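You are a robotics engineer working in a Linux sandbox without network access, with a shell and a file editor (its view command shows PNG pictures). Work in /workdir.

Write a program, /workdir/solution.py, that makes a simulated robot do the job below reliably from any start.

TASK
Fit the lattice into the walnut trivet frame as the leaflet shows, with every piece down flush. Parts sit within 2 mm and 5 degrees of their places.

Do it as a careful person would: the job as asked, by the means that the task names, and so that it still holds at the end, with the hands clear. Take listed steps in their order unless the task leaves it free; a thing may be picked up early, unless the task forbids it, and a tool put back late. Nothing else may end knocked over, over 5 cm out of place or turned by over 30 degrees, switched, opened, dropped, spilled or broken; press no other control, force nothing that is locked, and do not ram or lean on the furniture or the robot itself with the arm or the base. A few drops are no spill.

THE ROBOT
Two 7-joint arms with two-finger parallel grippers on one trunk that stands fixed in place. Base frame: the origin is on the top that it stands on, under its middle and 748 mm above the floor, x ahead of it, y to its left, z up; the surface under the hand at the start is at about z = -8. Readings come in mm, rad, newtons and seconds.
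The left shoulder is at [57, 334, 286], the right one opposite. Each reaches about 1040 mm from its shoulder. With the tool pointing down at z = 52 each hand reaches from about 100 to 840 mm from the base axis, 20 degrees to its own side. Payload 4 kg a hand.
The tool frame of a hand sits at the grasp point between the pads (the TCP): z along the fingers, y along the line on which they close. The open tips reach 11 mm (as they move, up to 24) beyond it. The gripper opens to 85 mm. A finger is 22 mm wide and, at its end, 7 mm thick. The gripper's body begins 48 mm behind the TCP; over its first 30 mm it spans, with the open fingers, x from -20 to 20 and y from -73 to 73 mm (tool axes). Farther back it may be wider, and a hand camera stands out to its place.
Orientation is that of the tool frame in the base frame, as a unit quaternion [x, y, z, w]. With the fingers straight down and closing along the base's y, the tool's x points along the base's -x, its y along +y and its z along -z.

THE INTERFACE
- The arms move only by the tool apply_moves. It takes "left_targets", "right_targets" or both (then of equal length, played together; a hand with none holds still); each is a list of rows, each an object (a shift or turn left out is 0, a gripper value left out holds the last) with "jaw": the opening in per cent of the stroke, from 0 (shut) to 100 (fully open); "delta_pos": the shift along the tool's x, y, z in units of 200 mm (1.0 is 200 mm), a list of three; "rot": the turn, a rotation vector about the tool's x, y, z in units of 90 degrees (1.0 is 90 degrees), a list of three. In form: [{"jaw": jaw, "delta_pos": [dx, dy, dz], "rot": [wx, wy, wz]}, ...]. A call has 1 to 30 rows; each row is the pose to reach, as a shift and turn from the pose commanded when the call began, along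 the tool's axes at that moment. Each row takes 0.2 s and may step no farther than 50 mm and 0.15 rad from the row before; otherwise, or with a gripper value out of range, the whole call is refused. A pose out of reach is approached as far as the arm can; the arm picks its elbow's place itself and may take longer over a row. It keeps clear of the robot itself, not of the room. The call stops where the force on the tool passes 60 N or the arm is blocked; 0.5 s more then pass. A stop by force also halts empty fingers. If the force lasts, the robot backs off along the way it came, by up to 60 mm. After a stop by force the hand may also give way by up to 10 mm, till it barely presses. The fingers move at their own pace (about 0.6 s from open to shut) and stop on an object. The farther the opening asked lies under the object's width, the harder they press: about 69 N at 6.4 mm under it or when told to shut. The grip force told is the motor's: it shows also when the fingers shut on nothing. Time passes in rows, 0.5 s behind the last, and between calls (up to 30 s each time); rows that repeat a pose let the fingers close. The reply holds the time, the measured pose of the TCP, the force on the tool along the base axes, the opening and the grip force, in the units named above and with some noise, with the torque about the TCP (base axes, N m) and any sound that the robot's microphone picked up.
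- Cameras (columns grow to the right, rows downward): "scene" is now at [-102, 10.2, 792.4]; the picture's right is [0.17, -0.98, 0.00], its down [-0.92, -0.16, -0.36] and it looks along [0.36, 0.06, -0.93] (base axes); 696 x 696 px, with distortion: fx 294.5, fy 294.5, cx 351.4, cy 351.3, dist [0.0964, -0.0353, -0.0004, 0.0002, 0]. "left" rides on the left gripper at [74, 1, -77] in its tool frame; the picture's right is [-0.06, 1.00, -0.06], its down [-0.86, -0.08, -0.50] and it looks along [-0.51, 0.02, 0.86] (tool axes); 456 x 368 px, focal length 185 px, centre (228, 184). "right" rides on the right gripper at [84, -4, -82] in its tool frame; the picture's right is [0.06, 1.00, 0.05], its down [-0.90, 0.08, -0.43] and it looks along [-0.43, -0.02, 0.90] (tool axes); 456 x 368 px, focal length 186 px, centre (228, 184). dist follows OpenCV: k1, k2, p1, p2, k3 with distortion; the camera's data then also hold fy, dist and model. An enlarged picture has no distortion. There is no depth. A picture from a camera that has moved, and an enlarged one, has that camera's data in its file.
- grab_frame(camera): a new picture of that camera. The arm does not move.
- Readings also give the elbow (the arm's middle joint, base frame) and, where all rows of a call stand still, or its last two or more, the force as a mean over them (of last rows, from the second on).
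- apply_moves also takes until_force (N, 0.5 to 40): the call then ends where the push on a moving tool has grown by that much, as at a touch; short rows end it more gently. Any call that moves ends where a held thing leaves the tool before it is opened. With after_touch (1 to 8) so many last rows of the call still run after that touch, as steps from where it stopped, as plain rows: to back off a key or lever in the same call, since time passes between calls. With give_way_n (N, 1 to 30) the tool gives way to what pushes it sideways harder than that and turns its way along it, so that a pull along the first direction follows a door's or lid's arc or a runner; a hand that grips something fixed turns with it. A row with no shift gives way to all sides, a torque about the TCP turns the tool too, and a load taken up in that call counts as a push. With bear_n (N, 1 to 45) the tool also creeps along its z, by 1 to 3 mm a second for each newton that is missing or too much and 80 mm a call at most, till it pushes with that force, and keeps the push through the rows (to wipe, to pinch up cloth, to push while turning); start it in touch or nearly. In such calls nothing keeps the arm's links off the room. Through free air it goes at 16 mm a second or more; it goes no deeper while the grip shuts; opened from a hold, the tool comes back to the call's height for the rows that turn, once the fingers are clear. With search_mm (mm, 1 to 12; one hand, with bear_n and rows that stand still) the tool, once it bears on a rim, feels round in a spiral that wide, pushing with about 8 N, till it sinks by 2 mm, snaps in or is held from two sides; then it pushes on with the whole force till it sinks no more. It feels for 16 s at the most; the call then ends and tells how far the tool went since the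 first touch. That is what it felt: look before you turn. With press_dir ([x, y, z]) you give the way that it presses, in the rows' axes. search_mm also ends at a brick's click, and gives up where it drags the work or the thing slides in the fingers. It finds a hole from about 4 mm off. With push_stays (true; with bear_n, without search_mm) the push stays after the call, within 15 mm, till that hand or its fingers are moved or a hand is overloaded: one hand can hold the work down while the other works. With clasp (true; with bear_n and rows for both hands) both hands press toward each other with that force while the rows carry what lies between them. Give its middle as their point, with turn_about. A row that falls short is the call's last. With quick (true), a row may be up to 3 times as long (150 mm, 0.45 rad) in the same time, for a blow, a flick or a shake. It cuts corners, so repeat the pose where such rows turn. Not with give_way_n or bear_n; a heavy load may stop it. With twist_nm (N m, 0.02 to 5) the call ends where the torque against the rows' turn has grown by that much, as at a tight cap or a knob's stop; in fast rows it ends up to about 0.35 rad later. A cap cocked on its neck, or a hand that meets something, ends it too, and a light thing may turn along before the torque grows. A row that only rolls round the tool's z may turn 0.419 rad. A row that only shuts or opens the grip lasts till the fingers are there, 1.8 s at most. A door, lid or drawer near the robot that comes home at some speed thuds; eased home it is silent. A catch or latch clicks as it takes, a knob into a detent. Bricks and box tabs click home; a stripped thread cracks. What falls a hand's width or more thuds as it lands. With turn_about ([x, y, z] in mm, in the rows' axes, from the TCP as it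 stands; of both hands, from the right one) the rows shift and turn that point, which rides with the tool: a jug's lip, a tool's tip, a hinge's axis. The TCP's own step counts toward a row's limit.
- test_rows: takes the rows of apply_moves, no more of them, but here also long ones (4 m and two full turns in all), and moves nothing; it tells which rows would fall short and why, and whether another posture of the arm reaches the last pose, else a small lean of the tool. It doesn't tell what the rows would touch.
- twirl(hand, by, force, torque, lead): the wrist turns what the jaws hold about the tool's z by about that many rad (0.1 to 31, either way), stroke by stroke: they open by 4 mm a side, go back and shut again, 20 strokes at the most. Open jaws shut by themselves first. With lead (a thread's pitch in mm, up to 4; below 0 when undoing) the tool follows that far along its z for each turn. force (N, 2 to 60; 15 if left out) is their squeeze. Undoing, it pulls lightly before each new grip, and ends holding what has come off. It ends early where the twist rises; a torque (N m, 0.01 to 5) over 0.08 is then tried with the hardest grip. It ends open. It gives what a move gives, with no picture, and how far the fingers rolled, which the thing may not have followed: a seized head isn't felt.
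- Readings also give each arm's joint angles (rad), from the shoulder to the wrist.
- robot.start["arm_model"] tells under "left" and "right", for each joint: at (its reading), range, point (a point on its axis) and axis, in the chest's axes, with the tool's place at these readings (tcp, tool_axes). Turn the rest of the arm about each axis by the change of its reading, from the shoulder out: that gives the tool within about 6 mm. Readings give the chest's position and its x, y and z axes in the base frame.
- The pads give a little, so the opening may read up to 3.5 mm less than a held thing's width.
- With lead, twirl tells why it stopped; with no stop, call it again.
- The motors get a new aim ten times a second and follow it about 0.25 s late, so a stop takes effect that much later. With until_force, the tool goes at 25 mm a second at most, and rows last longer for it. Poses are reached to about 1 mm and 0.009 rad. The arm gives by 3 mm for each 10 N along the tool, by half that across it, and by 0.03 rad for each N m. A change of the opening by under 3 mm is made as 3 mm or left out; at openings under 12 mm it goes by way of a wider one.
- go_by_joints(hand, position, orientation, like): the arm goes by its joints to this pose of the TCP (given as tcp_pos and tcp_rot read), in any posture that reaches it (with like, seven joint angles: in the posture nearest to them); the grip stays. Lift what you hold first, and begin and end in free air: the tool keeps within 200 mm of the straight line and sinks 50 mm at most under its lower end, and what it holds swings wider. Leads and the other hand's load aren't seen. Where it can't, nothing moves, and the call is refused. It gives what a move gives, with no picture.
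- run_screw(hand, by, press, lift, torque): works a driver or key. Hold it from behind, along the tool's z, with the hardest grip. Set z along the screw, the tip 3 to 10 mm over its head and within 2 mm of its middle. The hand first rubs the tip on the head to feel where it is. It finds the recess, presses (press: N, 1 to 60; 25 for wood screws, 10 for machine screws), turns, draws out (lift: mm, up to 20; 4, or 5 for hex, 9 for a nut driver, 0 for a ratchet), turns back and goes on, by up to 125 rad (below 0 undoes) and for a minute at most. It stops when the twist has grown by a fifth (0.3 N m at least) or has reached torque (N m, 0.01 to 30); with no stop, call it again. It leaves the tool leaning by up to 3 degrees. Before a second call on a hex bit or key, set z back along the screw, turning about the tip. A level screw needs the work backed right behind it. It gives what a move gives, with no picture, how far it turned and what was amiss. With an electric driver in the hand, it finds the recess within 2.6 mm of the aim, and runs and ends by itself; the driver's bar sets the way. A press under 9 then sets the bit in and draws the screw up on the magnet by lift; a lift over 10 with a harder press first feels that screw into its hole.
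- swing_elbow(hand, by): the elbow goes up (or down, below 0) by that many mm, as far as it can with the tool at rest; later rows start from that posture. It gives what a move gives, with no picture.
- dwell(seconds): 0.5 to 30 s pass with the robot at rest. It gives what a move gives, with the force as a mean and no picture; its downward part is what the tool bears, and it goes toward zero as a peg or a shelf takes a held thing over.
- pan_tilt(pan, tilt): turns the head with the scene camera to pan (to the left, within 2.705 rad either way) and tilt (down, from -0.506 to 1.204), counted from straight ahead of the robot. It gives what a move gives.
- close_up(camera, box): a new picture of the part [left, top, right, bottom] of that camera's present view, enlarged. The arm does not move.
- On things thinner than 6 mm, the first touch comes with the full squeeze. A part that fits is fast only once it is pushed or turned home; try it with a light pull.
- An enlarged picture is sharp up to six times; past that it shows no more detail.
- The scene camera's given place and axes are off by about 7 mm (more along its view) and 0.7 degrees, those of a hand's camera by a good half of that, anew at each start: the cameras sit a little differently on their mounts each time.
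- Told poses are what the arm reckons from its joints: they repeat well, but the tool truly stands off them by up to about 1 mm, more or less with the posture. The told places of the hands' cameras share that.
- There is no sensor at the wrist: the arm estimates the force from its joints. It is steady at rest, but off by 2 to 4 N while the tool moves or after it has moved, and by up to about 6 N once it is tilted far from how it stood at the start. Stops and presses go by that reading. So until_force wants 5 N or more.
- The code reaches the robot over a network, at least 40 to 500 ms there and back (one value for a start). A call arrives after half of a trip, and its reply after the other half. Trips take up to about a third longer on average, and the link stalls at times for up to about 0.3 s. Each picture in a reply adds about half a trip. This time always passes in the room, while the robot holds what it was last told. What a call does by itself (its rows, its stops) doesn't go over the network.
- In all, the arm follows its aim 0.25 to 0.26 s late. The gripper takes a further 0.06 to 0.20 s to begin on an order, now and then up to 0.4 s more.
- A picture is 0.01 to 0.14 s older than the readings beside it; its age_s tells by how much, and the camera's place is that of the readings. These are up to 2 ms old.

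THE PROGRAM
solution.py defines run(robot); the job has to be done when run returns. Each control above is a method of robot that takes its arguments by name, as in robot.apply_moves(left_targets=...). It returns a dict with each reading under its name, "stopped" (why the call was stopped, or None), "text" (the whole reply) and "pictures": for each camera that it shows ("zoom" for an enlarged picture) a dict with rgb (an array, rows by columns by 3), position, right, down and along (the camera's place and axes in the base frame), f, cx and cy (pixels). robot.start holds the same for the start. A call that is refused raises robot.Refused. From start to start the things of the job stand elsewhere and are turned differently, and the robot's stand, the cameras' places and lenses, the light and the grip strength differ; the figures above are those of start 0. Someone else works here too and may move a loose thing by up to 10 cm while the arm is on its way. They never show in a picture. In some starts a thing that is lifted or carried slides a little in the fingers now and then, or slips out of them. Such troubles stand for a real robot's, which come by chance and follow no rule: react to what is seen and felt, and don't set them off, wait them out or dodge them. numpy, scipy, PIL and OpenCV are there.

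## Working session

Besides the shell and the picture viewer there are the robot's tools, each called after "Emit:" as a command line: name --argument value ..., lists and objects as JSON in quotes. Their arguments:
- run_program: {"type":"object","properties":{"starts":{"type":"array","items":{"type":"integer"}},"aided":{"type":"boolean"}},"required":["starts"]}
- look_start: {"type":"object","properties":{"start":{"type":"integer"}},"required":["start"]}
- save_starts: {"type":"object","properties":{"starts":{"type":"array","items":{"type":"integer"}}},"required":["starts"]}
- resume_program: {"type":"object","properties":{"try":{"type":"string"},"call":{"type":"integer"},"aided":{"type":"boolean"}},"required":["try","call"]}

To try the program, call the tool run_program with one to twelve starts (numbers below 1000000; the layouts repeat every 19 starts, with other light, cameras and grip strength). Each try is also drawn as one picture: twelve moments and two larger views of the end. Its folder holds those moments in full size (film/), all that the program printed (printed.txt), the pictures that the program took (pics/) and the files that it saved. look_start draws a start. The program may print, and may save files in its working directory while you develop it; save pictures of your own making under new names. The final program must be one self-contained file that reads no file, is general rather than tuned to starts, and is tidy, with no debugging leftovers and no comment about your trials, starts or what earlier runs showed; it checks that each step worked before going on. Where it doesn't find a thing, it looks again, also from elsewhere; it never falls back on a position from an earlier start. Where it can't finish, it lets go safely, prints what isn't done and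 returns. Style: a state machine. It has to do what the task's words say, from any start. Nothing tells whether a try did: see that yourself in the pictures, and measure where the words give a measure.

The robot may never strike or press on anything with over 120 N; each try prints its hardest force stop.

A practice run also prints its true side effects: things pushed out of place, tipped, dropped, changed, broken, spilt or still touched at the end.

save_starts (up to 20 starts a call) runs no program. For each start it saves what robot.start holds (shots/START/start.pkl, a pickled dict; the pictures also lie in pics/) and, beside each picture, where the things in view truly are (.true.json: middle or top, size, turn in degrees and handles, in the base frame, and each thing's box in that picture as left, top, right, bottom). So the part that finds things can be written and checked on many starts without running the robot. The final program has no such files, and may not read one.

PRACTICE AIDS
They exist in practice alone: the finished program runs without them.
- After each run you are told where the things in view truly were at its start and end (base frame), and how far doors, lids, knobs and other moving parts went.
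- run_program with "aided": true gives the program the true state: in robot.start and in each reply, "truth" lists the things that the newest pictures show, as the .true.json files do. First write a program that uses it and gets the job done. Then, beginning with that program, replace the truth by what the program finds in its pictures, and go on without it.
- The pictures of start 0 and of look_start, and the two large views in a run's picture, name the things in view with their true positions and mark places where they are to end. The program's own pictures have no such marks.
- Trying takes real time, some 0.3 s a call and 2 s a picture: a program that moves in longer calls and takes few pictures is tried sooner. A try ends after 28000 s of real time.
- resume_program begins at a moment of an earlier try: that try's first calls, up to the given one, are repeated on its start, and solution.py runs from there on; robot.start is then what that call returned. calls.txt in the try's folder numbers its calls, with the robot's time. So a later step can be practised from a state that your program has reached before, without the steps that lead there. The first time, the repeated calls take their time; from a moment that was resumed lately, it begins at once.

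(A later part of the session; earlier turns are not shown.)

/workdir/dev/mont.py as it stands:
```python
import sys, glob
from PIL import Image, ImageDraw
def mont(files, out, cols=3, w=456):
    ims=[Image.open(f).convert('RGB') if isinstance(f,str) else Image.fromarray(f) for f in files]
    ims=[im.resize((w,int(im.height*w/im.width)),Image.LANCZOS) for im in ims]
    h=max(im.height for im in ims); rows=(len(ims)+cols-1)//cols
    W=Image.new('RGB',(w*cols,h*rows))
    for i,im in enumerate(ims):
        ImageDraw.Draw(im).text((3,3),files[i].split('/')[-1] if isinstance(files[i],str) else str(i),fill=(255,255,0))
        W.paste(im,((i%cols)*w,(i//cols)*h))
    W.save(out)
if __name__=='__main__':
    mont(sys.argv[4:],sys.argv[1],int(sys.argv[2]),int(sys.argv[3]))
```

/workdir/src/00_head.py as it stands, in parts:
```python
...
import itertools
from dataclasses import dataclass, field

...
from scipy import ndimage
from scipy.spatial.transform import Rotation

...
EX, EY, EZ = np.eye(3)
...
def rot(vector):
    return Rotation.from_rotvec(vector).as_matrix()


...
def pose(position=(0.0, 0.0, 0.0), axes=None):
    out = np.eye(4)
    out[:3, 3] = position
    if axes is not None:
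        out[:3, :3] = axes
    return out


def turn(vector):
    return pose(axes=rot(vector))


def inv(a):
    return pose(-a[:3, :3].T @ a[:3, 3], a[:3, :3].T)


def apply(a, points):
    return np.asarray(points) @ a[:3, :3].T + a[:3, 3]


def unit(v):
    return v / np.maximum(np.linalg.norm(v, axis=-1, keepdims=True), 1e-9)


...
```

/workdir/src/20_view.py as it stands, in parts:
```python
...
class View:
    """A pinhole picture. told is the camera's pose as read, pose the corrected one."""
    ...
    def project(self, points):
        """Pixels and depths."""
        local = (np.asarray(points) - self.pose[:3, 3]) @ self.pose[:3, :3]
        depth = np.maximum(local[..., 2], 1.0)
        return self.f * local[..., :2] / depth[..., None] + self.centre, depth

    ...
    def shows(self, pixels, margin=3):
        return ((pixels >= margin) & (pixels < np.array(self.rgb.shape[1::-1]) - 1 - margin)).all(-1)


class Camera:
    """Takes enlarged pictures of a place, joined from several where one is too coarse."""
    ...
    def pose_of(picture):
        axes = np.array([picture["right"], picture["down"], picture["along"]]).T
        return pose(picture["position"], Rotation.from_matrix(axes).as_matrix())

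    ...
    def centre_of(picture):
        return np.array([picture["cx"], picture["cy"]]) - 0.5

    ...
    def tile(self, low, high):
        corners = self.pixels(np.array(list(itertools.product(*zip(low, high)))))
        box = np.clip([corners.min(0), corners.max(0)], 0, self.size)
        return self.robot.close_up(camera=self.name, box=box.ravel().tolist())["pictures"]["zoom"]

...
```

View /workdir/pics/m.png

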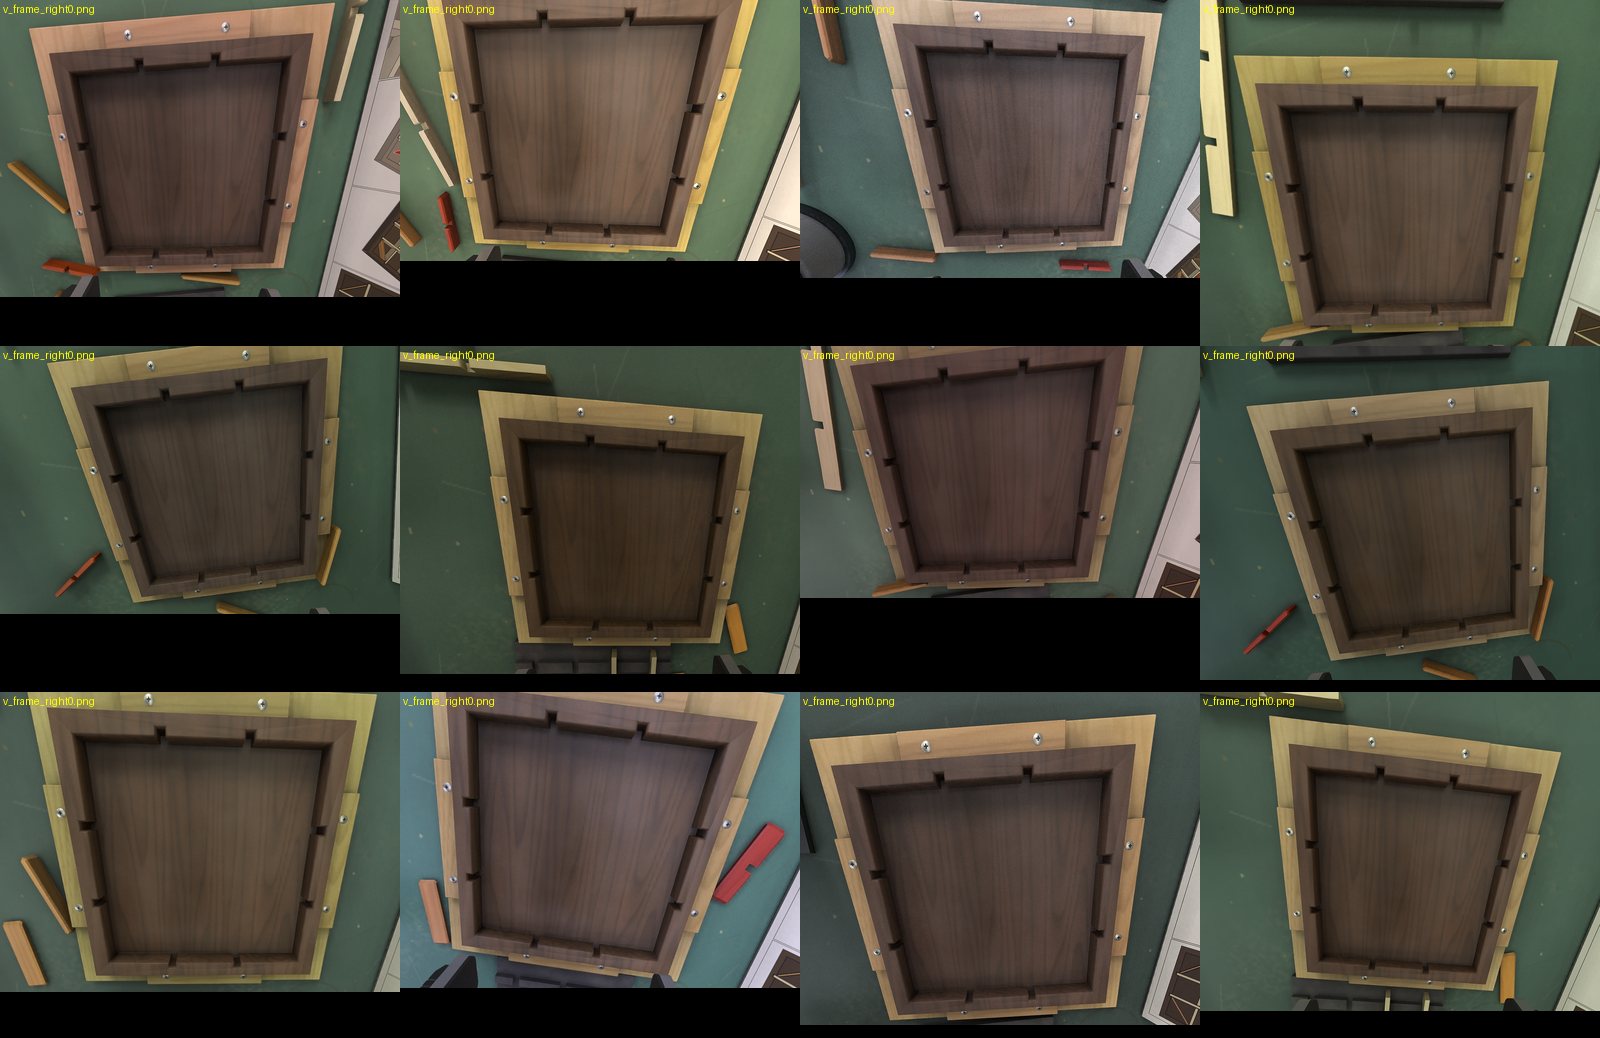

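```bash
cd /workdir && cat > src/15_shapes.py <<'EOF'
# ---------------------------------------------------------------- shapes

def block(x, y, z):
    """Corners of a box; a single number stands for plus and minus that."""
    return np.array(list(itertools.product(*[s if np.ndim(s) else (-s, s) for s in (x, y, z)])), float)


def quarter(points, k):
    return points @ rot(k * np.pi / 2 * EZ).T


class Shape:
    """A union of convex pieces, with points along the edges that a picture can show."""

    def __init__(self, pieces, spacing=None):
        self.pieces = [np.asarray(piece, float) for piece in pieces]
        self.corners = np.concatenate(self.pieces)
        self.half = np.ptp(self.corners, axis=0) / 2
        faces = [np.unique(ConvexHull(piece).equations.round(5) + 0.0, axis=0) for piece in self.pieces]
        self.planes = np.array([np.resize(face, (max(map(len, faces)), 4)) for face in faces])
        if spacing:
            edges = [edge for piece, face in zip(self.pieces, faces) for edge in self.edges_of(piece, face, spacing)]
            self.points, self.tangents, self.normals = (np.concatenate(column) for column in zip(*edges))

    def edges_of(self, piece, faces, spacing):
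        on = np.abs(piece @ faces[:, :3].T + faces[:, 3]) < 0.02
        for i, j in itertools.combinations(range(len(faces)), 2):
            ends, normals = piece[on[:, i] & on[:, j]], faces[[i, j], :3]
            if len(ends) < 2 or normals[0] @ normals[1] > 0.99:
                continue
            tangent = unit(np.cross(*normals))
            a, b = ends[np.argmin(ends @ tangent)], ends[np.argmax(ends @ tangent)]
            length = np.linalg.norm(b - a)
            if length < 2.5:
                continue
            count = max(2, round(length / spacing))
            points = a + np.outer((np.arange(count) + 0.5) / count, b - a)
            real = np.ones(count, bool)
            for normal, other in (normals, normals[::-1]):
                beyond = points + 0.2 * unit(other - (other @ normal) * normal)
                real &= self.distance(beyond - 0.1 * normal) * self.distance(beyond + 0.1 * normal) >= 0
                real |= (self.distance(beyond + 0.1 * normal) < 0) & (self.distance(beyond - 0.1 * normal) > 0) \
                    & (self.distance(points + 0.2 * unit(normal + other)) < 0)
            yield points[real], np.tile(tangent, (real.sum(), 1)), np.tile(normals, (real.sum(), 1, 1))

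    def distance(self, points):
        """A lower bound of the points' distances from the shape, below zero inside it."""
        sides = points.reshape(-1, 3) @ self.planes[..., :3].transpose(1, 2, 0) + self.planes[..., 3].T[:, None]
        return sides.max(0).min(-1).reshape(points.shape[:-1])

    def hides(self, points, eye, grown=-0.15):
        """Which points have the shape between them and the eye."""
        normals, offsets = self.planes[..., :3].transpose(1, 2, 0), self.planes[..., 3].T[:, None] - grown
        near, far = points @ normals + offsets, eye[None] @ normals + offsets
        cut = near / np.where(near == far, 1e-9, near - far)
        enter = np.where(near > 0, np.where(far > 0, 2.0, cut), 0.0).max(0)
        leave = np.where((near <= 0) & (far > 0), cut, 1.0).min(0)
        return (enter < leave).any(-1)


@dataclass(eq=False)
class Body:
    shape: Shape
    pose: np.ndarray
    kind: str = ""

    @property
    def centre(self):
        return self.pose[:3, 3]

    def corners(self, margin=0.0):
        low, high = self.shape.corners.min(0) - margin, self.shape.corners.max(0) + margin
        return apply(self.pose, block(*zip(low, high)))

    def distance(self, points):
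        return self.shape.distance(apply(inv(self.pose), points))

    def hides(self, points, eye, grown=-0.15):
        back = inv(self.pose)
        return self.shape.hides(apply(back, points), apply(back, eye), grown)

    def at(self, new_pose):
        return Body(self.shape, new_pose, self.kind)

    def paint(self, view, image, value):
        for piece in self.shape.pieces:
            pixels, depth = view.project(apply(self.pose, piece))
            if depth.min() > 5:
                cv2.fillConvexPoly(image, cv2.convexHull(np.int32(pixels * 8)), value, shift=3)


def bevelled(x, y, z, bevel, sides):
    """A box whose top edges at the given ends (low x, high x) are bevelled."""
    top = (x[0] + bevel * sides[0], x[1] - bevel * sides[1])
    return np.concatenate([block(x, y, (z[0], z[1] - bevel)), block(top, y, (z[1],))])


class Kit:
    """The kit's proportions. Its size is measured on the frame, whose origin is the middle of its rim."""

    HEIGHT, THICK, PITCH = 19.0, 6.0, 62.0
    OUTER, INNER, FRAME_HEIGHT = 104.0, 90.0, 24.0
    BOARD, BOARD_HEIGHT = 124.0, 12.0
    STRIP, BRACE, SLOT, BEVEL = 95.0, 39.0, 3.5, 1.2

    def __init__(self, scale):
        self.scale = scale
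        self.height, self.thick = self.HEIGHT * scale, self.THICK * scale
        self.rim_height = (self.FRAME_HEIGHT + self.BOARD_HEIGHT) * scale
        self.frame = self.shape(self.frame_pieces(), 6.0)
        self.jig = self.shape(self.frame_pieces() + self.jig_pieces(), 8.0)

    def shape(self, pieces, spacing=None):
        return Shape([piece * self.scale for piece in pieces], spacing)

    def slotted(self, end, y, z):
        near, far = self.PITCH / 2 - self.SLOT, self.PITCH / 2 + self.SLOT
        spans = (((-end, -far), (0, 1)), ((-near, near), (1, 1)), ((far, end), (1, 0)))
        return [bevelled(x, y, z, self.BEVEL, sides) for x, sides in spans]

    def frame_pieces(self):
        wall, back = (-self.HEIGHT, 0), self.STRIP + 0.5
        side = [block(self.OUTER, (back, self.OUTER), wall)] + self.slotted(back, (self.INNER, back), wall)
        floor = block(self.OUTER, self.OUTER, (-self.FRAME_HEIGHT, -self.HEIGHT))
        return [floor] + [quarter(piece, k) for k in range(4) for piece in side]

    def jig_pieces(self):
        top = -self.FRAME_HEIGHT
        cleat = block(60, (self.OUTER + 0.5, self.BOARD), (top, top + 10))
        return [block(self.BOARD, self.BOARD, (top - self.BOARD_HEIGHT, top))] + [quarter(cleat, k) for k in range(4)]
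EOF
sed -i 's/^from scipy.spatial.transform import Rotation/from scipy.spatial import ConvexHull\nfrom scipy.spatial.transform import Rotation/' src/00_head.py
cat > src/25_fit.py <<'EOF'
# ---------------------------------------------------------------- fitting shapes to pictures

CONTRAST = np.float32([[0.33, 0.33, 0.33], [1.2, -1.2, 0.0], [0.4, 0.4, -0.8]]).T


class Outline:
    """The edge points of a body that one view shows, and the picture's edges near them."""

    def __init__(self, view, body, others=()):
        self.view, shape = view, body.shape
        eye, points = view.pose[:3, 3], apply(body.pose, shape.points)
        rays = unit(apply(inv(body.pose), eye) - shape.points)
        facing = np.einsum("nkj,nj->nk", shape.normals, rays)
        seen = (facing.max(1) > 0.08) & (np.abs((shape.tangents * rays).sum(1)) < 0.9)
        seen = np.flatnonzero(seen & view.shows(view.project(points)[0], 5))
        seen = seen[~body.hides(points[seen], eye)]
        for other in (*others, *view.blockers):
            seen = seen[~other.hides(points[seen] + 2.5 * unit(eye - points[seen]), eye)]
        self.points, self.tangents = shape.points[seen], shape.tangents[seen]
        self.outer = facing[seen].min(1) <= 0.08

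    def place(self, body_pose, scale=1.0):
        self.world = apply(body_pose, self.points * scale)
        self.pixels, self.depth = self.view.project(self.world)
        along = unit(self.view.project(self.world + self.tangents @ body_pose[:3, :3].T)[0] - self.pixels)
        self.along, self.across = along, along[:, ::-1] * (1, -1)
        self.grain = np.median(self.depth) / self.view.f

    def strengths(self, reach):
        """Offsets (pixels) across the edges, and the picture's contrast at each of them."""
        step = max(0.7, reach / self.grain / 24)
        offsets = step * np.arange(-(n := int(max(reach / self.grain, 2.0) / step) + 4), n + 1)
        line = self.pixels[:, None] + offsets[None, :, None] * self.across[:, None]
        colours = sum(np.float32(cv2.remap(self.view.rgb, np.float32(line + t * self.along[:, None]), None,
                                           cv2.INTER_LINEAR, borderMode=cv2.BORDER_REPLICATE))
                      for t in np.linspace(-1, 1, 5) * max(2.0, 0.8 / self.grain))
        slope = ndimage.gaussian_filter1d(colours, 1.1, axis=1, order=1)
        slope /= ndimage.uniform_filter1d(colours, 15, axis=1) + 75
        return offsets[3:-3], 4 * np.linalg.norm(slope @ CONTRAST, axis=2)[:, 3:-3]

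    def align(self, reach, angle=0.0):
        """Aims at the shift and turn of the whole outline that meets the most edges."""
        offsets, strength = self.strengths(1.5 * reach)
        strength = np.pad(np.sqrt(np.minimum(strength, 0.5)), ((0, 0), (1, 1)), "mean")
        radial = self.pixels - self.pixels.mean(0)
        lever = radial[:, 0] * self.across[:, 1] - radial[:, 1] * self.across[:, 0]
        shifts = offsets[np.abs(offsets) <= max(reach / self.grain, 1.5)]
        turns = np.linspace(-angle, angle, 9 if angle else 1)
        moves = np.array(list(itertools.product(shifts, shifts, turns))) @ np.c_[self.across, lever].T
        index = np.clip(np.rint((moves - offsets[0]) / (offsets[1] - offsets[0])) + 1, 0, len(offsets) + 1)
        best = strength[np.arange(len(lever)), index.astype(int)].sum(1).argmax()
        self.targets, self.trust = self.pixels + moves[best][:, None] * self.across, np.ones(len(lever))

    def snap(self, reach):
        """Aims each point at the clearest edge near it."""
        offsets, strength = self.strengths(reach)
        before, here, after = strength[:, :-2], strength[:, 1:-1], strength[:, 2:]
        merit = np.where((here > before) & (here >= after), np.sqrt(here), 0)
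        best = (merit * np.exp(-(offsets[1:-1] / offsets[-1]) ** 2)).argmax(1)
        before, here, after, merit = (a[np.arange(len(best)), best] for a in (before, here, after, merit))
        fine = np.clip(0.5 * (after - before) / np.maximum(2 * here - before - after, 1e-6), -0.5, 0.5)
        self.targets = self.pixels + (offsets[best + 1] + fine * (offsets[1] - offsets[0]))[:, None] * self.across
        self.trust = np.clip((merit ** 2 - 0.03) / 0.15, 0, 1)

    def errors(self):
        """How far (mm) each point is from its aim, and how that changes as the point moves."""
        flat = (self.pixels - self.view.centre) / self.view.f
        slope = np.c_[self.across, -(self.across * flat).sum(1)] @ self.view.pose[:3, :3].T
        return ((self.targets - self.pixels) * self.across).sum(1) * self.depth / self.view.f, slope

    def support(self):
        """For each point, how well (0 to 1) an edge of the picture bears it out."""
        self.snap(1.5)
        return self.trust * np.exp(-(self.errors()[0] / (0.45 + 0.6 * self.grain)) ** 2)


def nudge(twist):
    return pose(twist[:3], rot(twist[3:6]))


def spread(mm, degrees):
    return np.r_[np.broadcast_to(mm, 3), np.radians(np.broadcast_to(degrees, 3))]


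def twist_slopes(frame, points, slope):
    return np.c_[slope @ frame[:3, :3], np.cross(points - frame[:3, 3], slope) @ frame[:3, :3]]


FIXED = spread(1e-3, 1e-4)


class Fit:
    """Moves a body, the views and the cameras' mounts, each within its doubt, till the edges agree."""

    def __init__(self, body, views, doubt, others=(), view_doubt=spread(0.3, 0.04), mount_doubt=FIXED,
                 scale_doubt=1e-6):
        self.start, self.body, self.others = body, body, others
        self.origins = [view.pose for view in views]
        self.views = [replace(view) for view in views]
        self.cameras = sorted({view.camera for view in views})
        view_doubts = np.broadcast_to(view_doubt, (len(views), 6)).ravel()
        self.doubt = np.r_[doubt, scale_doubt, view_doubts, np.tile(mount_doubt, len(self.cameras))]
        self.x = np.zeros(len(self.doubt))
        self.trace()

    def view_slots(self, view):
        own = 7 + 6 * self.views.index(view)
        mount = 7 + 6 * (len(self.views) + self.cameras.index(view.camera))
        return np.arange(own, own + 6), np.arange(mount, mount + 6)

    def mount(self, camera):
        return nudge(self.x[7 + 6 * (len(self.views) + self.cameras.index(camera)):])

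    def trace(self):
        outlines = [Outline(view, self.body, self.others) for view in self.views]
        self.outlines = [outline for outline in outlines if len(outline.points) >= 6]
        self.update()

    def update(self):
        self.body, self.scale = self.start.at(self.start.pose @ nudge(self.x)), 1 + self.x[6]
        for view, origin in zip(self.views, self.origins):
            own, mount = self.view_slots(view)
            view.pose = origin @ nudge(self.x[own] + self.x[mount])
        for outline in self.outlines:
            outline.place(self.body.pose, self.scale)

    def solve(self, tolerance):
        matrix, vector = np.diag(self.doubt ** -2), -self.x * self.doubt ** -2
        for outline in self.outlines:
            error, slope = outline.errors()
            eye = -twist_slopes(outline.view.pose, outline.world, slope)
            size = (slope * (outline.world - self.body.centre)).sum(1)
            jac = np.c_[twist_slopes(self.body.pose, outline.world, slope), size, eye, eye]
            slots = np.concatenate([np.arange(7), *self.view_slots(outline.view)])
            weight = outline.trust * np.where(outline.outer, 1.0, 0.4) / (0.2 + outline.grain) ** 2
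            weight /= (1 + (error / max(tolerance, 0.8 * outline.grain)) ** 2) ** 2
            matrix[np.ix_(slots, slots)] += jac.T @ (jac * weight[:, None])
            vector[slots] += jac.T @ (error * weight)
        self.x += np.linalg.solve(matrix, vector)
        self.matrix = matrix
        self.update()

    def align(self, reach, degrees=0.0):
        for outline in self.outlines:
            outline.align(reach, np.radians(degrees))
        for tolerance in (100.0, reach, reach / 2):
            self.solve(tolerance)
        self.trace()
        return self

    def refine(self, *reaches):
        for reach in reaches:
            for outline in self.outlines:
                outline.snap(reach)
            for share in (1.0, 0.6, 0.4):
                self.solve(reach * share)
        return self

    def supports(self):
        """For each view that shows the body, the share of its outline that the picture bears out."""
        return [np.average(o.support(), weights=np.where(o.outer, 1.0, 0.2)) for o in self.outlines]

    def support(self):
        return float(np.average(self.supports(), weights=[len(o.points) for o in self.outlines])) \
            if self.outlines else 0.0


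class Plan:
    """A top view of the work area; rows run along the base's y, columns along its x."""

    LOW, HIGH = np.array([-180.0, -860.0]), np.array([820.0, 860.0])

    def __init__(self, grain):
        self.grain = grain
        self.size = tuple(((self.HIGH - self.LOW) / grain).astype(int).tolist())

    def warp(self, view, image, z, outside=0):
        lens = np.array([[view.f, 0, view.centre[0]], [0, view.f, view.centre[1]], [0, 0, 1]])
        level = np.array([[self.grain, 0, self.LOW[0]], [0, self.grain, self.LOW[1]], [0, 0, z], [0, 0, 1]])
        return cv2.warpPerspective(image, lens @ inv(view.pose)[:3] @ level, self.size,
                                   flags=cv2.INTER_LINEAR | cv2.WARP_INVERSE_MAP, borderValue=outside)

    def place(self, column, row):
        return self.LOW + self.grain * np.stack([column, row], -1)

    def match(self, image, pattern, radius, yaws, method=cv2.TM_CCOEFF_NORMED):
        """Score, place and yaw at which pattern(x, y) fits the top view best."""
        n = int(radius / self.grain)
        y, x = np.mgrid[-n:n + 1, -n:n + 1] * self.grain
        found = []
        for yaw in yaws:
            c, s = np.cos(yaw), np.sin(yaw)
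            scores = cv2.matchTemplate(image, np.float32(pattern(c * x + s * y, c * y - s * x)), method)
            _, score, _, (column, row) = cv2.minMaxLoc(scores)
            found.append((score, self.place(column + n, row + n), yaw))
        return max(found, key=lambda item: item[0])


def find_frame(view):
    """The frame's rough pose and size: a dark square in a rim of light wood. None if it isn't in view."""
    plan, rim = Plan(3.0), Kit.FRAME_HEIGHT + Kit.BOARD_HEIGHT
    rgb = np.float32(plan.warp(view, cv2.blur(view.rgb, (3, 3)), Kit.BOARD_HEIGHT))
    warmth = np.clip(rgb[..., 0] - rgb[..., 2], 0, 70) + np.random.default_rng(0).random(rgb.shape[:2], np.float32)
    found = []
    for scale in (0.91, 0.955, 1.0, 1.045, 1.09):
        def pattern(x, y):
            return np.interp(np.maximum(abs(x), abs(y)) / scale,
                             (Kit.OUTER, Kit.OUTER + 4, Kit.BOARD - 2, Kit.BOARD + 2), (0.3, 1, 1, 0))
        found.append((*plan.match(warmth, pattern, 165, np.radians(np.arange(-135, -45, 3))), scale))
    score, place, yaw, scale = max(found, key=lambda item: item[0])
    if score < 0.4:
        return None
    return pose((*place, rim * scale - 6)) @ turn(yaw * EZ), scale
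EOF
sed -i 's/^from dataclasses import dataclass, field/from dataclasses import dataclass, field, replace/' src/00_head.py
cat > dev/lib.py <<'EOF'
import glob, pickle, time, sys, os, json
for _f in sorted(glob.glob('/workdir/src/*.py')):
    exec(compile(open(_f).read(), _f, 'exec'))
np.set_printoptions(precision=2, suppress=True, linewidth=170)
sys.path.insert(0,'/workdir/dev')
from mont import mont
def load(d):
    D=pickle.load(open(d+'/data.pkl','rb')); V={}
    for v in D['views']:
        V[v['tag']]=View(v['camera'],v['told'],v['told'].copy(),v['f'],v['centre'],np.ascontiguousarray(cv2.imread(f"{d}/v_{v['tag']}.png")[...,::-1]))
        V[v['tag']].r=v['r']
    T=[]
    for t in D['truth']:
        if not any(u['name']==t['name'] and np.linalg.norm(np.subtract(u['centre'],t['centre']))<8 for u in T): T.append(t)
    return V,T,D['start']
def overlay(view,bodies,others=(),box=None,k=1):
    im=view.rgb.copy(); lo=np.zeros(2)
    if box is not None:
        px=view.project(box)[0]; lo=np.clip(px.min(0),0,np.array(im.shape[1::-1])-20).astype(int); hi=np.maximum(px.max(0).astype(int),lo+20); im=im[lo[1]:hi[1],lo[0]:hi[0]]
    im=cv2.resize(im,None,fx=k,fy=k,interpolation=cv2.INTER_CUBIC)
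    for b in bodies:
        o=Outline(view,b,[x for x in others if x is not b])
        if len(o.points)==0: continue
        o.place(b.pose)
        for p,a in zip(o.pixels,o.along):
            p=(p-lo+.5)*k-.5
            cv2.line(im,tuple(np.int32((p-1.5*a)*16).tolist()),tuple(np.int32((p+1.5*a)*16).tolist()),(0,255,255),1,cv2.LINE_AA,4)
    return im
def yaw_of(T): return np.degrees(np.arctan2(T[1,0],T[0,0]))
DIRS=sorted(glob.glob('/workdir/runs/008_*'),key=lambda d:int(d.split('start')[-1]))
EOF
cat > dev/t1.py <<'EOF'
from lib import *
CAL={}
for d in DIRS:
    V,T,S=load(d); t0=time.time()
    P,s=find_frame(V['scene']); t1=time.time()
    kit=Kit(s); t2=time.time()
    vs=list(V.values())
    fit=Fit(Body(kit.jig,P),vs,spread(15,(0.01,0.01,5)),mount_doubt=spread(5,0.7),scale_doubt=0.05,view_doubt=spread(.5,.06))
    fit.align(14,3).align(5,1).refine(3,2,1.5,1,1)
    tr=[t for t in T if 'frame' in t['name']][0]
    s*=fit.scale
    print(d[-7:],'%.3f'%s,'%.1f'%(208*s),tr['size'][0],fit.body.centre-tr['centre']-[0,0,12*s],'%.1f'%(yaw_of(fit.body.pose)-tr['yaw']),np.array(fit.supports()),'init',P[:3,3]-fit.body.centre,'t %.1f %.1f %.1f'%(t1-t0,t2-t1,time.time()-t2))
    CAL[d]=dict(s=s,pose=fit.body.pose,views={k:v.pose for k,v in zip(V,fit.views)})
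pickle.dump(CAL,open('/workdir/dev/cal.pkl','wb'))
print(fit.x[7:].reshape(-1,6)*[1,1,1,57,57,57])
kit=Kit(s)
mont([overlay(fit.views[i],[Body(kit.jig,fit.body.pose)],box=fit.body.corners(),k=k) for i,k in ((0,2),(3,1))],'/workdir/pics/m.png',2,800)
EOF
cd dev && python3 t1.py
```

```text
_start0 1.047 217.7 209.0 [ 4.99 -0.71 -3.07] -1.0 [0.4  0.3  0.28 0.29 0.22 0.24 0.2 ] init [4.01 0.71 6.13] t 0.4 0.1 0.8
_start1 1.076 223.8 223.0 [-0.18  1.21  2.59] -0.6 [0.49 0.69 0.66 0.71 0.73 0.47 0.5 ] init [-0.82 -0.21 -3.26] t 0.4 0.1 0.7
_start2 0.951 197.8 195.0 [-4.02  0.71  3.89] 0.4 [0.37 0.65 0.65 0.36 0.68 0.5  0.67] init [-14.98   1.29   0.08] t 0.4 0.1 0.8
_start3 1.022 212.6 213.0 [-2.17 -0.88  8.21] 0.6 [0.36 0.64 0.64 0.44 0.49 0.69 0.46] init [-12.83  -3.12  -5.86] t 0.4 0.1 0.7
_start4 0.999 207.8 201.0 [-4.58  0.35 -0.6 ] -0.7 [0.47 0.33 0.32 0.24 0.3  0.28 0.26] init [ 2.58 -3.35  1.61] t 0.4 0.1 0.8
_start5 1.024 213.0 215.0 [-1.91  2.29  7.77] 0.3 [0.59 0.68 0.36 0.43 0.29 0.65 0.25] init [-7.09  4.71 -7.44] t 0.4 0.1 0.8
_start6 1.068 222.2 223.0 [-5.05 -0.12  0.28] -1.0 [0.57 0.61 0.33 0.62 0.34 0.33 0.35] init [-13.95   5.12  -4.85] t 0.4 0.1 0.8
_start7 1.081 224.8 219.0 [-3.25 -0.07  0.23] -0.1 [0.39 0.33 0.41 0.33 0.37 0.42 0.41] init [-3.75  1.07  2.04] t 0.4 0.1 0.8
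_start8 0.942 196.0 194.0 [-1.45 -0.31  1.85] 0.2 [0.64 0.43 0.72 0.28 0.42 0.68 0.45] init [-1.55 -4.69  0.23] t 0.4 0.1 0.7
start22 1.061 220.8 213.0 [  0.56  -3.25 -10.3 ] 0.2 [0.66 0.42 0.33 0.45 0.39 0.38 0.28] init [11.44 -3.75 12.18] t 0.4 0.1 0.7
start23 1.003 208.7 201.0 [ 2.75 -0.4  -5.55] -0.2 [0.34 0.33 0.31 0.21 0.54 0.42 0.31] init [  7.25 -11.6    6.51] t 0.4 0.1 0.7
start27 0.937 194.9 194.0 [-4.   -1.49  7.8 ] 1.0 [0.66 0.63 0.46 0.43 0.4  0.32 0.32] init [-5.    2.49 -5.66] t 0.4 0.1 0.7
[[ 0.05 -0.03  0.05  0.   -0.   -0.  ]
 [-0.39  1.02 -0.06 -0.11 -0.06  0.07]
 [-0.46  1.38  0.01 -0.17 -0.05 -0.08]
 [ 0.73  0.81 -0.69 -0.02  0.07 -0.04]
 [-0.33 -1.85  0.72  0.12 -0.01 -0.03]
 [ 1.92  0.44  0.26 -0.    0.12  0.1 ]
 [-1.47 -1.9  -0.27  0.17 -0.07 -0.02]
 [ 1.61 -1.39 -2.6  -1.15  0.24 -0.34]
 [-1.66 -8.8  -0.49 -0.59 -0.12 -0.87]
 [ 4.54 -3.3   4.6   0.23 -0.09 -0.31]]
```

View /workdir/pics/m.png

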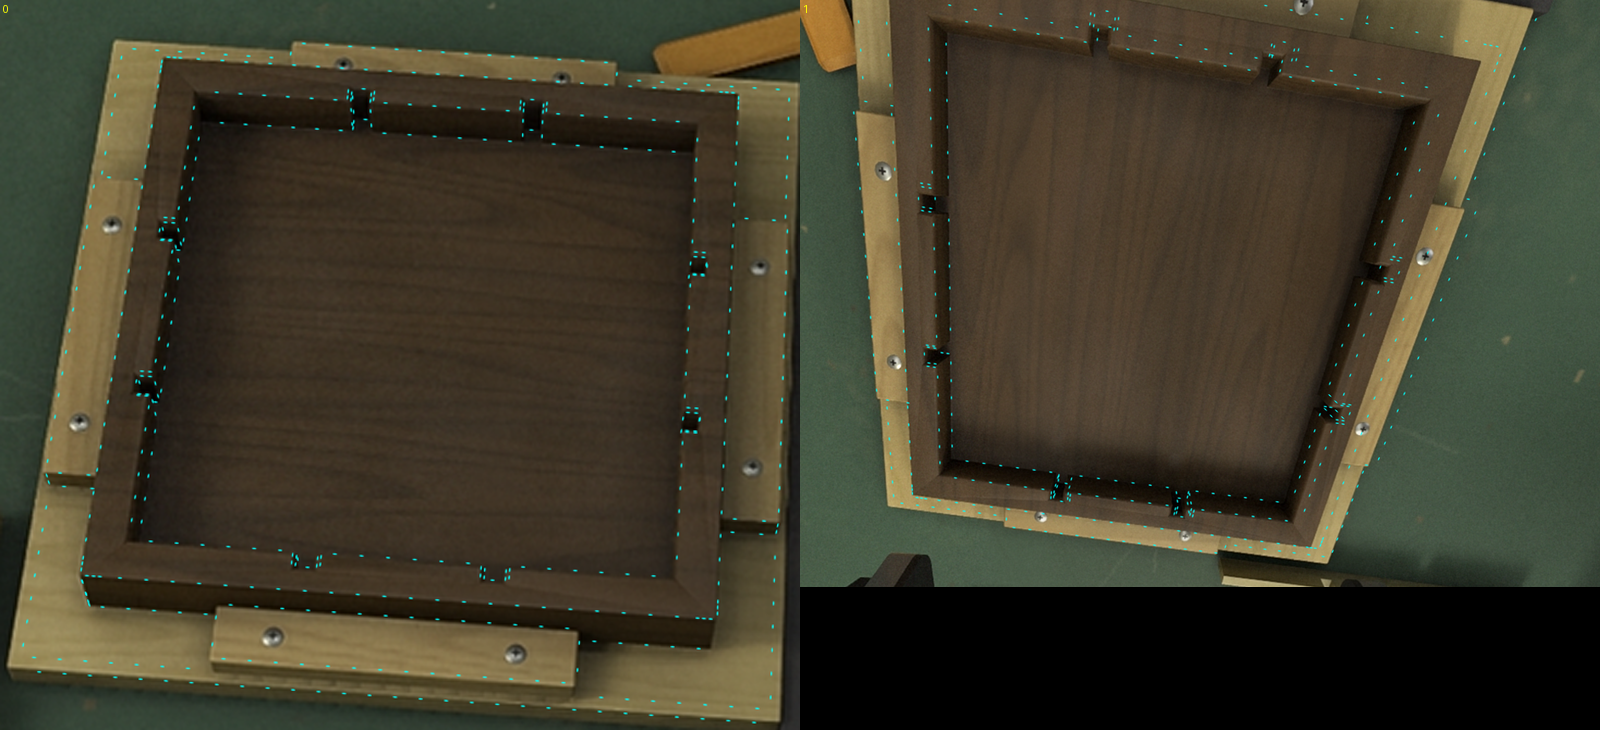

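```bash
cd /workdir && python3 - <<'EOF'
s=open('src/15_shapes.py').read()
s=s.replace("BOARD, BOARD_HEIGHT = 124.0, 12.0","BOARD, BOARD_HEIGHT = 128.0, 12.0\n    CLEAT, CLEAT_IN, CLEAT_OUT, CLEAT_HEIGHT, BACK = 60.0, 104.5, 124.0, 10.0, 95.5")
s=s.replace("block(60, (self.OUTER + 0.5, self.BOARD), (top, top + 10))","block(self.CLEAT, (self.CLEAT_IN, self.CLEAT_OUT), (top, top + self.CLEAT_HEIGHT))").replace("self.STRIP + 0.5","self.BACK")
open('src/15_shapes.py','w').write(s)
EOF
cat > dev/t2.py <<'EOF'
from lib import *
items=[]
for d in DIRS[:9]:
    V,T,S=load(d)
    out=[]
    for k,v in V.items():
        r=find_frame(v)
        if r is None: out.append(0); continue
        P,s=r
        fit=Fit(Body(Kit(s).jig,P),[v],spread(15,(1,1,5)),view_doubt=FIXED).align(6,2).refine(5,4,3,2,1.5,1)
        out.append(fit.support())
        if fit.support()>.5 and k!='scene': items.append([v,fit.body.pose,s])
    print(d[-7:],np.array(out))
items=items[::2]
def energy(kit):
    e=0
    for v,P,s in items:
        v2=replace(v); rel=inv(P)@v.pose; rel[:3,3]/=s; v2.pose=rel
        o=Outline(v2,Body(kit.jig,np.eye(4))); o.place(np.eye(4)); o.snap(1.0)
        e+=(o.trust*np.exp(-(o.errors()[0]/.5)**2)).mean()
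    return e
for it in range(2):
    for name in 'HEIGHT PITCH INNER FRAME_HEIGHT BOARD BOARD_HEIGHT CLEAT CLEAT_IN CLEAT_OUT CLEAT_HEIGHT BACK SLOT BEVEL'.split():
        v0=getattr(Kit,name); ds=np.arange(-3,4)*(.2 if it else .35 if name in('BEVEL','SLOT') else .7); es=[]
        for dd in ds:
            setattr(Kit,name,v0+dd); es.append(energy(Kit(1)))
        setattr(Kit,name,v0+ds[np.argmax(es)])
        if it: print(name,round(getattr(Kit,name),2),np.array(es)-max(es))
    for i in items:
        i[1]=Fit(Body(Kit(i[2]).jig,i[1]),[i[0]],spread(15,(1,1,5)),view_doubt=FIXED).refine(1.5,1,1).body.pose
EOF
cd dev && time python3 t2.py
```

```text
_start0 [0.73 0.76 0.77 0.36 0.26 0.78 0.79]
_start1 [0.75 0.76 0.42 0.81 0.47 0.36 0.32]
_start2 [0.78 0.77 0.77 0.79 0.81 0.41 0.79]
_start3 [0.76 0.51 0.75 0.76 0.8  0.36 0.62]
_start4 [0.77 0.77 0.76 0.79 0.78 0.78 0.77]
_start5 [0.72 0.75 0.76 0.74 0.75 0.73 0.72]
_start6 [0.55 0.73 0.73 0.31 0.31 0.76 0.32]
_start7 [0.74 0.73 0.73 0.31 0.35 0.76 0.75]
_start8 [0.77 0.79 0.4  0.8  0.8  0.8  0.8 ]
HEIGHT 18.6 [-0.1   0.   -0.01 -0.12 -0.3  -0.52 -0.75]
PITCH 62.0 [-0.24 -0.1  -0.02  0.   -0.07 -0.2  -0.37]
INNER 90.0 [-2.08 -1.24 -0.4   0.   -0.19 -0.71 -1.27]
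FRAME_HEIGHT 24.0 [-1.17 -0.63 -0.2   0.   -0.07 -0.38 -0.88]
BOARD 128.0 [-1.33 -0.65 -0.06  0.   -0.5  -1.24 -1.87]
BOARD_HEIGHT 11.3 [-0.06 -0.03 -0.01  0.   -0.01 -0.04 -0.07]
CLEAT 59.8 [-0.08 -0.01  0.   -0.06 -0.16 -0.25 -0.32]
CLEAT_IN 105.0 [-0.19 -0.08  0.   -0.01 -0.1  -0.22 -0.29]
CLEAT_OUT 124.9 [-1.61 -1.19 -0.6  -0.09  0.   -0.38 -0.98]
CLEAT_HEIGHT 9.8 [-0.4  -0.13  0.   -0.04 -0.24 -0.54 -0.86]
BACK 95.7 [-0.07 -0.04 -0.02 -0.    0.   -0.01 -0.06]
SLOT 3.15 [-1.04 -0.7  -0.27  0.   -0.02 -0.28 -0.65]
BEVEL 0.5 [-4.   -0.12 -0.01  0.   -0.06 -0.11 -0.14]
real	1m7.267s
user	1m12.462s
sys	0m1.792s
```

```bash
cd /workdir && python3 - <<'EOF'
s=open('src/15_shapes.py').read()
s=s.replace("\n    CLEAT, CLEAT_IN, CLEAT_OUT, CLEAT_HEIGHT, BACK = 60.0, 104.5, 124.0, 10.0, 95.5","")
s=s.replace("block(self.CLEAT, (self.CLEAT_IN, self.CLEAT_OUT), (top, top + self.CLEAT_HEIGHT))","block(60, (self.OUTER + 1, self.OUTER + 21), (top, top + 10))").replace("self.BACK","self.STRIP + 0.7").replace("39.0, 3.5, 1.2","39.0, 3.3, 1.2")
open('src/15_shapes.py','w').write(s)
s=open('src/25_fit.py').read()
s=s.replace('''    def refine(self, *reaches):''','''    def follow(self, view_poses):
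        """Takes the edges from where each view, registered by itself, has the body."""
        for outline in self.outlines:
            registered = replace(outline.view, pose=view_poses[self.views.index(outline.view)])
            outline.targets, outline.trust = registered.project(outline.world)[0], np.ones(len(outline.world))
        for tolerance in (100.0, 100.0, 10.0):
            self.solve(tolerance)
        self.trace()
        return self

    def refine(self, *reaches):''')
s=s.replace('''class Plan:''','''def register(view, body, reach, others=()):
    """The best fit of a view to a body, from starts at several distances."""
    fits = []
    step = 0.012 * (body.centre - view.pose[:3, 3])
    for k in (0, 1, -1, 2, -2, 3, -3, 4, -4, 5, -5)[:11 if reach > 5 else 3]:
        start = body.at(pose(k * step) @ body.pose)
        fit = Fit(start, [view], spread(15, (1, 1, 5)), others, view_doubt=FIXED)
        fit.align(reach, min(3.0, reach / 4)).refine(3, 2, 1.2, 0.8, 0.6)
        fits.append((fit.support(), body.pose @ inv(fit.body.pose) @ view.pose))
        if fits[-1][0] > 0.68:
            break
    return max(fits, key=lambda item: item[0])


class Plan:''')
open('src/25_fit.py','w').write(s)
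EOF
cat > dev/t1.py <<'EOF'
from lib import *
CAL={}
for d in DIRS:
    V,T,S=load(d); t0=time.time()
    P,s=find_frame(V['scene'])
    kit=Kit(s); vs=list(V.values())
    b=Body(kit.jig,P)
    for n in (1,3,7):
        reg=[register(v,b,18) for v in vs[:n]]
        fit=Fit(b,vs[:n],spread((15,15,6),(0.01,0.01,5)),mount_doubt=spread(5,0.6),scale_doubt=0.05,view_doubt=spread(.5,.06))
        fit.follow([r[1] for r in reg]).refine(1.5,1,.7)
        s*=fit.scale; kit=Kit(s); b=Body(kit.jig,fit.body.pose)
    tr=[t for t in T if 'frame' in t['name']][0]
    print(d[-7:],'%.3f'%s,'%.1f'%(208*s),tr['size'][0],fit.body.centre-tr['centre']-[0,0,12*s],'%.1f'%(yaw_of(fit.body.pose)-tr['yaw']),np.array([r[0] for r in reg]).min().round(2),np.array(fit.supports()),'t %.1f'%(time.time()-t0))
    CAL[d]=dict(s=s,pose=fit.body.pose,views={k:v.pose for k,v in zip(V,fit.views)})
    if d==DIRS[0]:
        pl=Plan(.4); im=pl.warp(fit.views[0],fit.views[0].rgb,b.centre[2]-20*s); ims=[]
        for t in T:
            if 'holder' in t['name']:
                c=(np.array(t['centre'][:2])-pl.LOW)/.4
                M=cv2.getRotationMatrix2D(tuple(c),t['yaw'],1/s); M[:,2]+=300-c
                ims.append(cv2.warpAffine(im,M,(600,600)))
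        mont(ims,'/workdir/pics/m.png',2,600)
pickle.dump(CAL,open('/workdir/dev/cal.pkl','wb'))
print(fit.x[7:].reshape(-1,6)*[1,1,1,57,57,57])
EOF
cd dev && python3 t1.py
```

```text
_start0 1.004 208.8 209.0 [-0.26 -0.33 -2.44] -0.5 0.81 [0.81 0.81 0.88 0.89 0.86 0.89 0.91] t 2.0
_start1 1.073 223.1 223.0 [-0.32  0.82 -1.25] -0.5 0.82 [0.83 0.85 0.88 0.9  0.9  0.9  0.92] t 1.8
_start2 0.936 194.7 195.0 [-0.51 -0.01 -0.05] 0.1 0.74 [0.87 0.8  0.87 0.9  0.91 0.89 0.91] t 3.0
_start3 1.022 212.5 213.0 [-0.63  0.13 -1.79] 0.3 0.8 [0.81 0.79 0.86 0.81 0.87 0.86 0.9 ] t 1.9
_start4 0.968 201.2 201.0 [ 0.27  0.65 -0.62] -0.3 0.84 [0.84 0.85 0.85 0.9  0.89 0.88 0.89] t 1.7
_start5 1.033 214.8 215.0 [-0.07  0.67  3.95] -0.1 0.78 [0.78 0.83 0.87 0.87 0.86 0.87 0.89] t 2.2
_start6 1.072 222.9 223.0 [ 0.24 -0.27 -1.4 ] 0.4 0.81 [0.86 0.84 0.81 0.9  0.87 0.87 0.9 ] t 1.9
_start7 1.054 219.3 219.0 [-0.64 -0.05 -0.63] -0.0 0.81 [0.82 0.8  0.82 0.88 0.87 0.9  0.9 ] t 2.3
_start8 0.935 194.4 194.0 [ 0.1  -0.12  1.14] 0.4 0.82 [0.82 0.86 0.85 0.9  0.91 0.91 0.92] t 1.8
start22 1.023 212.7 213.0 [-1.4   0.1   2.44] 0.3 0.82 [0.84 0.81 0.83 0.89 0.85 0.86 0.88] t 2.1
start23 0.967 201.2 201.0 [ 0.04  0.44 -2.63] -0.4 0.79 [0.81 0.79 0.84 0.84 0.84 0.86 0.88] t 1.7
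start27 0.934 194.3 194.0 [-0.15 -0.49  0.96] 0.3 0.84 [0.84 0.86 0.85 0.91 0.87 0.88 0.91] t 1.8
[[ 0.01 -0.05  0.13  0.    0.    0.  ]
 [-0.13  0.12 -0.   -0.   -0.02  0.01]
 [ 0.2   0.05 -0.02 -0.01  0.   -0.01]
 [ 0.06 -0.06  0.15  0.01  0.   -0.01]
 [ 0.1  -0.05 -0.16 -0.01  0.01  0.01]
 [-0.1  -0.04  0.07  0.    0.    0.  ]
 [-0.11 -0.02 -0.11  0.01 -0.01  0.01]
 [ 2.57  1.42 -1.54 -0.23 -0.24  0.03]
 [-1.66 -1.59 -5.31  0.03 -0.04  0.02]
 [ 0.88 -5.23 12.9   0.12  0.06  0.26]]
```

View /workdir/pics/m.png

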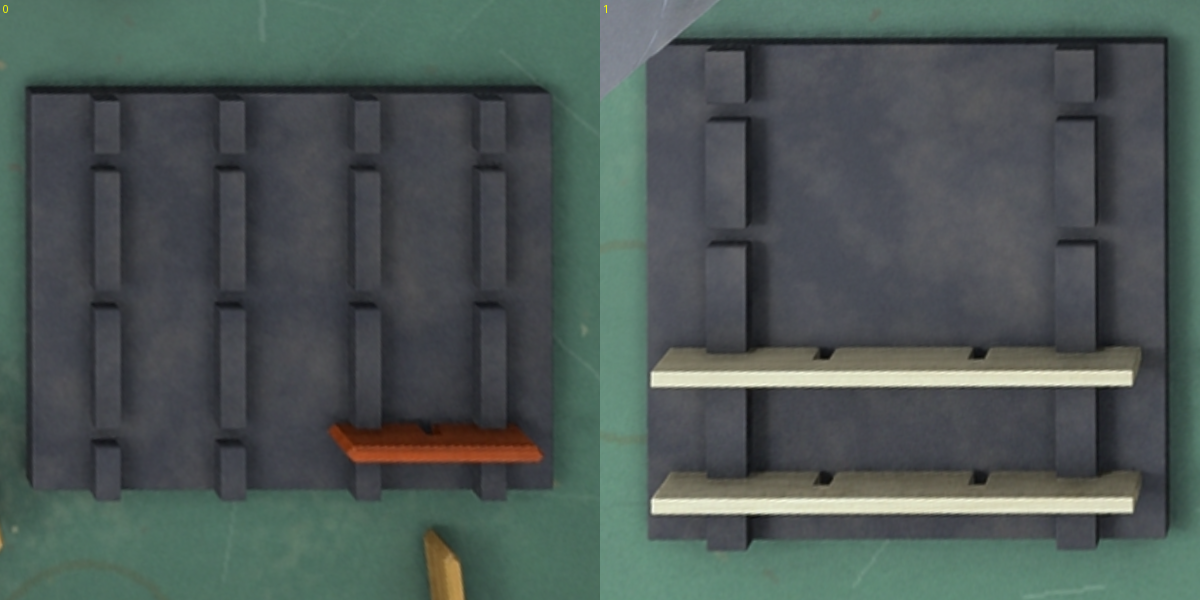

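```bash
cd /workdir && python3 - <<'EOF'
s=open('src/15_shapes.py').read()
s=s.replace('''self.jig_pieces(), 8.0)
''','''self.jig_pieces(), 8.0)
        self.parts = {"strip": self.shape(self.strip_pieces(), 6.0),
                      "red": self.shape(self.notched_brace_pieces(), 4.0),
                      "cherry": self.shape([np.concatenate([self.brace_end(1), self.brace_end(-1)])], 4.0)}
        self.holders = [self.shape(self.holder_pieces(100, (-70, 70), 8, (-75, -25, 25, 75)), 10.0),
                        self.shape(self.holder_pieces(80, (-77, -27, 27, 77), 5, (-55, 0, 55)), 10.0)]
''')
s=s.replace("39.0, 3.3, 1.2","39.0, 3.3, 1.2\n    CH, CZ, NS, NB = 1.5, 1.5, 3.3, 1.2")
s+='''
    def strip_pieces(self):
        lower = block(self.STRIP, self.THICK / 2, (-self.HEIGHT / 2, 0))
        return [lower] + self.slotted(self.STRIP, self.THICK / 2, (0, self.HEIGHT / 2))

    def brace_end(self, sign):
        """Corners of a brace's pointed end, which is bevelled above and below."""
        corners = []
        for inset, z in ((0, self.HEIGHT / 2 - self.CZ), (self.CH, self.HEIGHT / 2)):
            tip, half = self.BRACE - inset * np.sqrt(2), self.THICK / 2 - inset
            corners += [block((sign * tip,), (0,), z), block((sign * (tip - half),), half, z)]
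        return np.concatenate(corners)

    def notched_brace_pieces(self):
        half, top = self.THICK / 2, self.HEIGHT / 2
        keel = np.concatenate([block(self.NS, half, (self.CZ - top, 0)), block(self.NS, half - self.CH, (-top,))])
        cheek = np.concatenate([self.brace_end(1), block((self.NS,), half, top - self.CZ),
                                block((self.NS,), half - self.CH, (-top,)),
                                block((self.NS + self.NB,), half - self.CH, (top,))])
        return [keel, cheek, cheek * (-1, 1, 1)]

    @staticmethod
    def holder_pieces(depth, ribs, width, slots):
        cuts = [-depth] + [slot + side for slot in slots for side in (-3.5, 3.5)] + [depth]
        return [block(105, depth, (0, 9))] + [block((rib - width, rib + width), span, (9, 16))
                                              for rib in ribs for span in zip(cuts[::2], cuts[1::2])]
'''
open('src/15_shapes.py','w').write(s)
EOF
cat > dev/t3.py <<'EOF'
from lib import *
L=pickle.load(open('/workdir/runs/004_start0/log.pkl','rb'))['log']
def mk(l):
    p=l['pic']; T=Camera.pose_of(p); return View(l['cam'],T,T,p['f'],Camera.centre_of(p),np.ascontiguousarray(p['rgb']))
s=1.004
items=[[mk(L[6]),'cherry',pose([421,-142,1.5])@turn(np.radians(-3)*EZ)],[mk(L[7]),'red',pose([237,-139,10])@turn(np.radians(2)*EZ)@turn(np.radians(-13)*EY)]]
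def refit(first=False):
    kit=Kit(s)
    for i in items:
        f=Fit(Body(kit.parts[i[1]],i[2]),[i[0]],spread(5,(1,1,3)),view_doubt=FIXED)
        if first: f.align(8,4).refine(3,2)
        f.refine(1,.6,.4); i[2]=f.body.pose
def energy():
    kit=Kit(s); e=0
    for v,k,P in items:
        f=Fit(Body(kit.parts[k],P),[v],spread(1,(.3,.3,3)),view_doubt=FIXED).refine(.6,.4)
        o=f.outlines[0]; o.snap(.5); e+=(np.sqrt(o.trust)*np.exp(-(o.errors()[0]/.25)**2)).mean()
    return e
refit(True)
for it in range(2):
    for name in 'CH CZ BRACE NS NB'.split():
        v0=getattr(Kit,name); ds=np.arange(-3,4)*(.1 if it else .25); es=[]
        for dd in ds:
            setattr(Kit,name,v0+dd); es.append(energy())
        setattr(Kit,name,v0+ds[np.argmax(es)]); refit()
        if it: print(name,round(getattr(Kit,name),2),np.array(es))
kit=Kit(s)
mont([overlay(v,[Body(kit.parts[k],P)],box=Body(kit.parts[k],P).corners(3),k=3) for v,k,P in items],'/workdir/pics/m.png',1,1000)
EOF
cd dev && python3 t3.py
```

```text
CH 1.0 [1.13 1.19 1.46 1.68 1.59 1.51 1.31]
CZ 2.1 [1.66 1.63 1.58 1.68 1.7  1.7  1.65]
BRACE 39.0 [1.6  1.66 1.7  1.71 1.71 1.68 1.63]
NS 3.3 [1.65 1.68 1.71 1.71 1.68 1.65 1.61]
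NB 1.35 [1.69 1.7  1.71 1.71 1.7  1.68 1.67]
```

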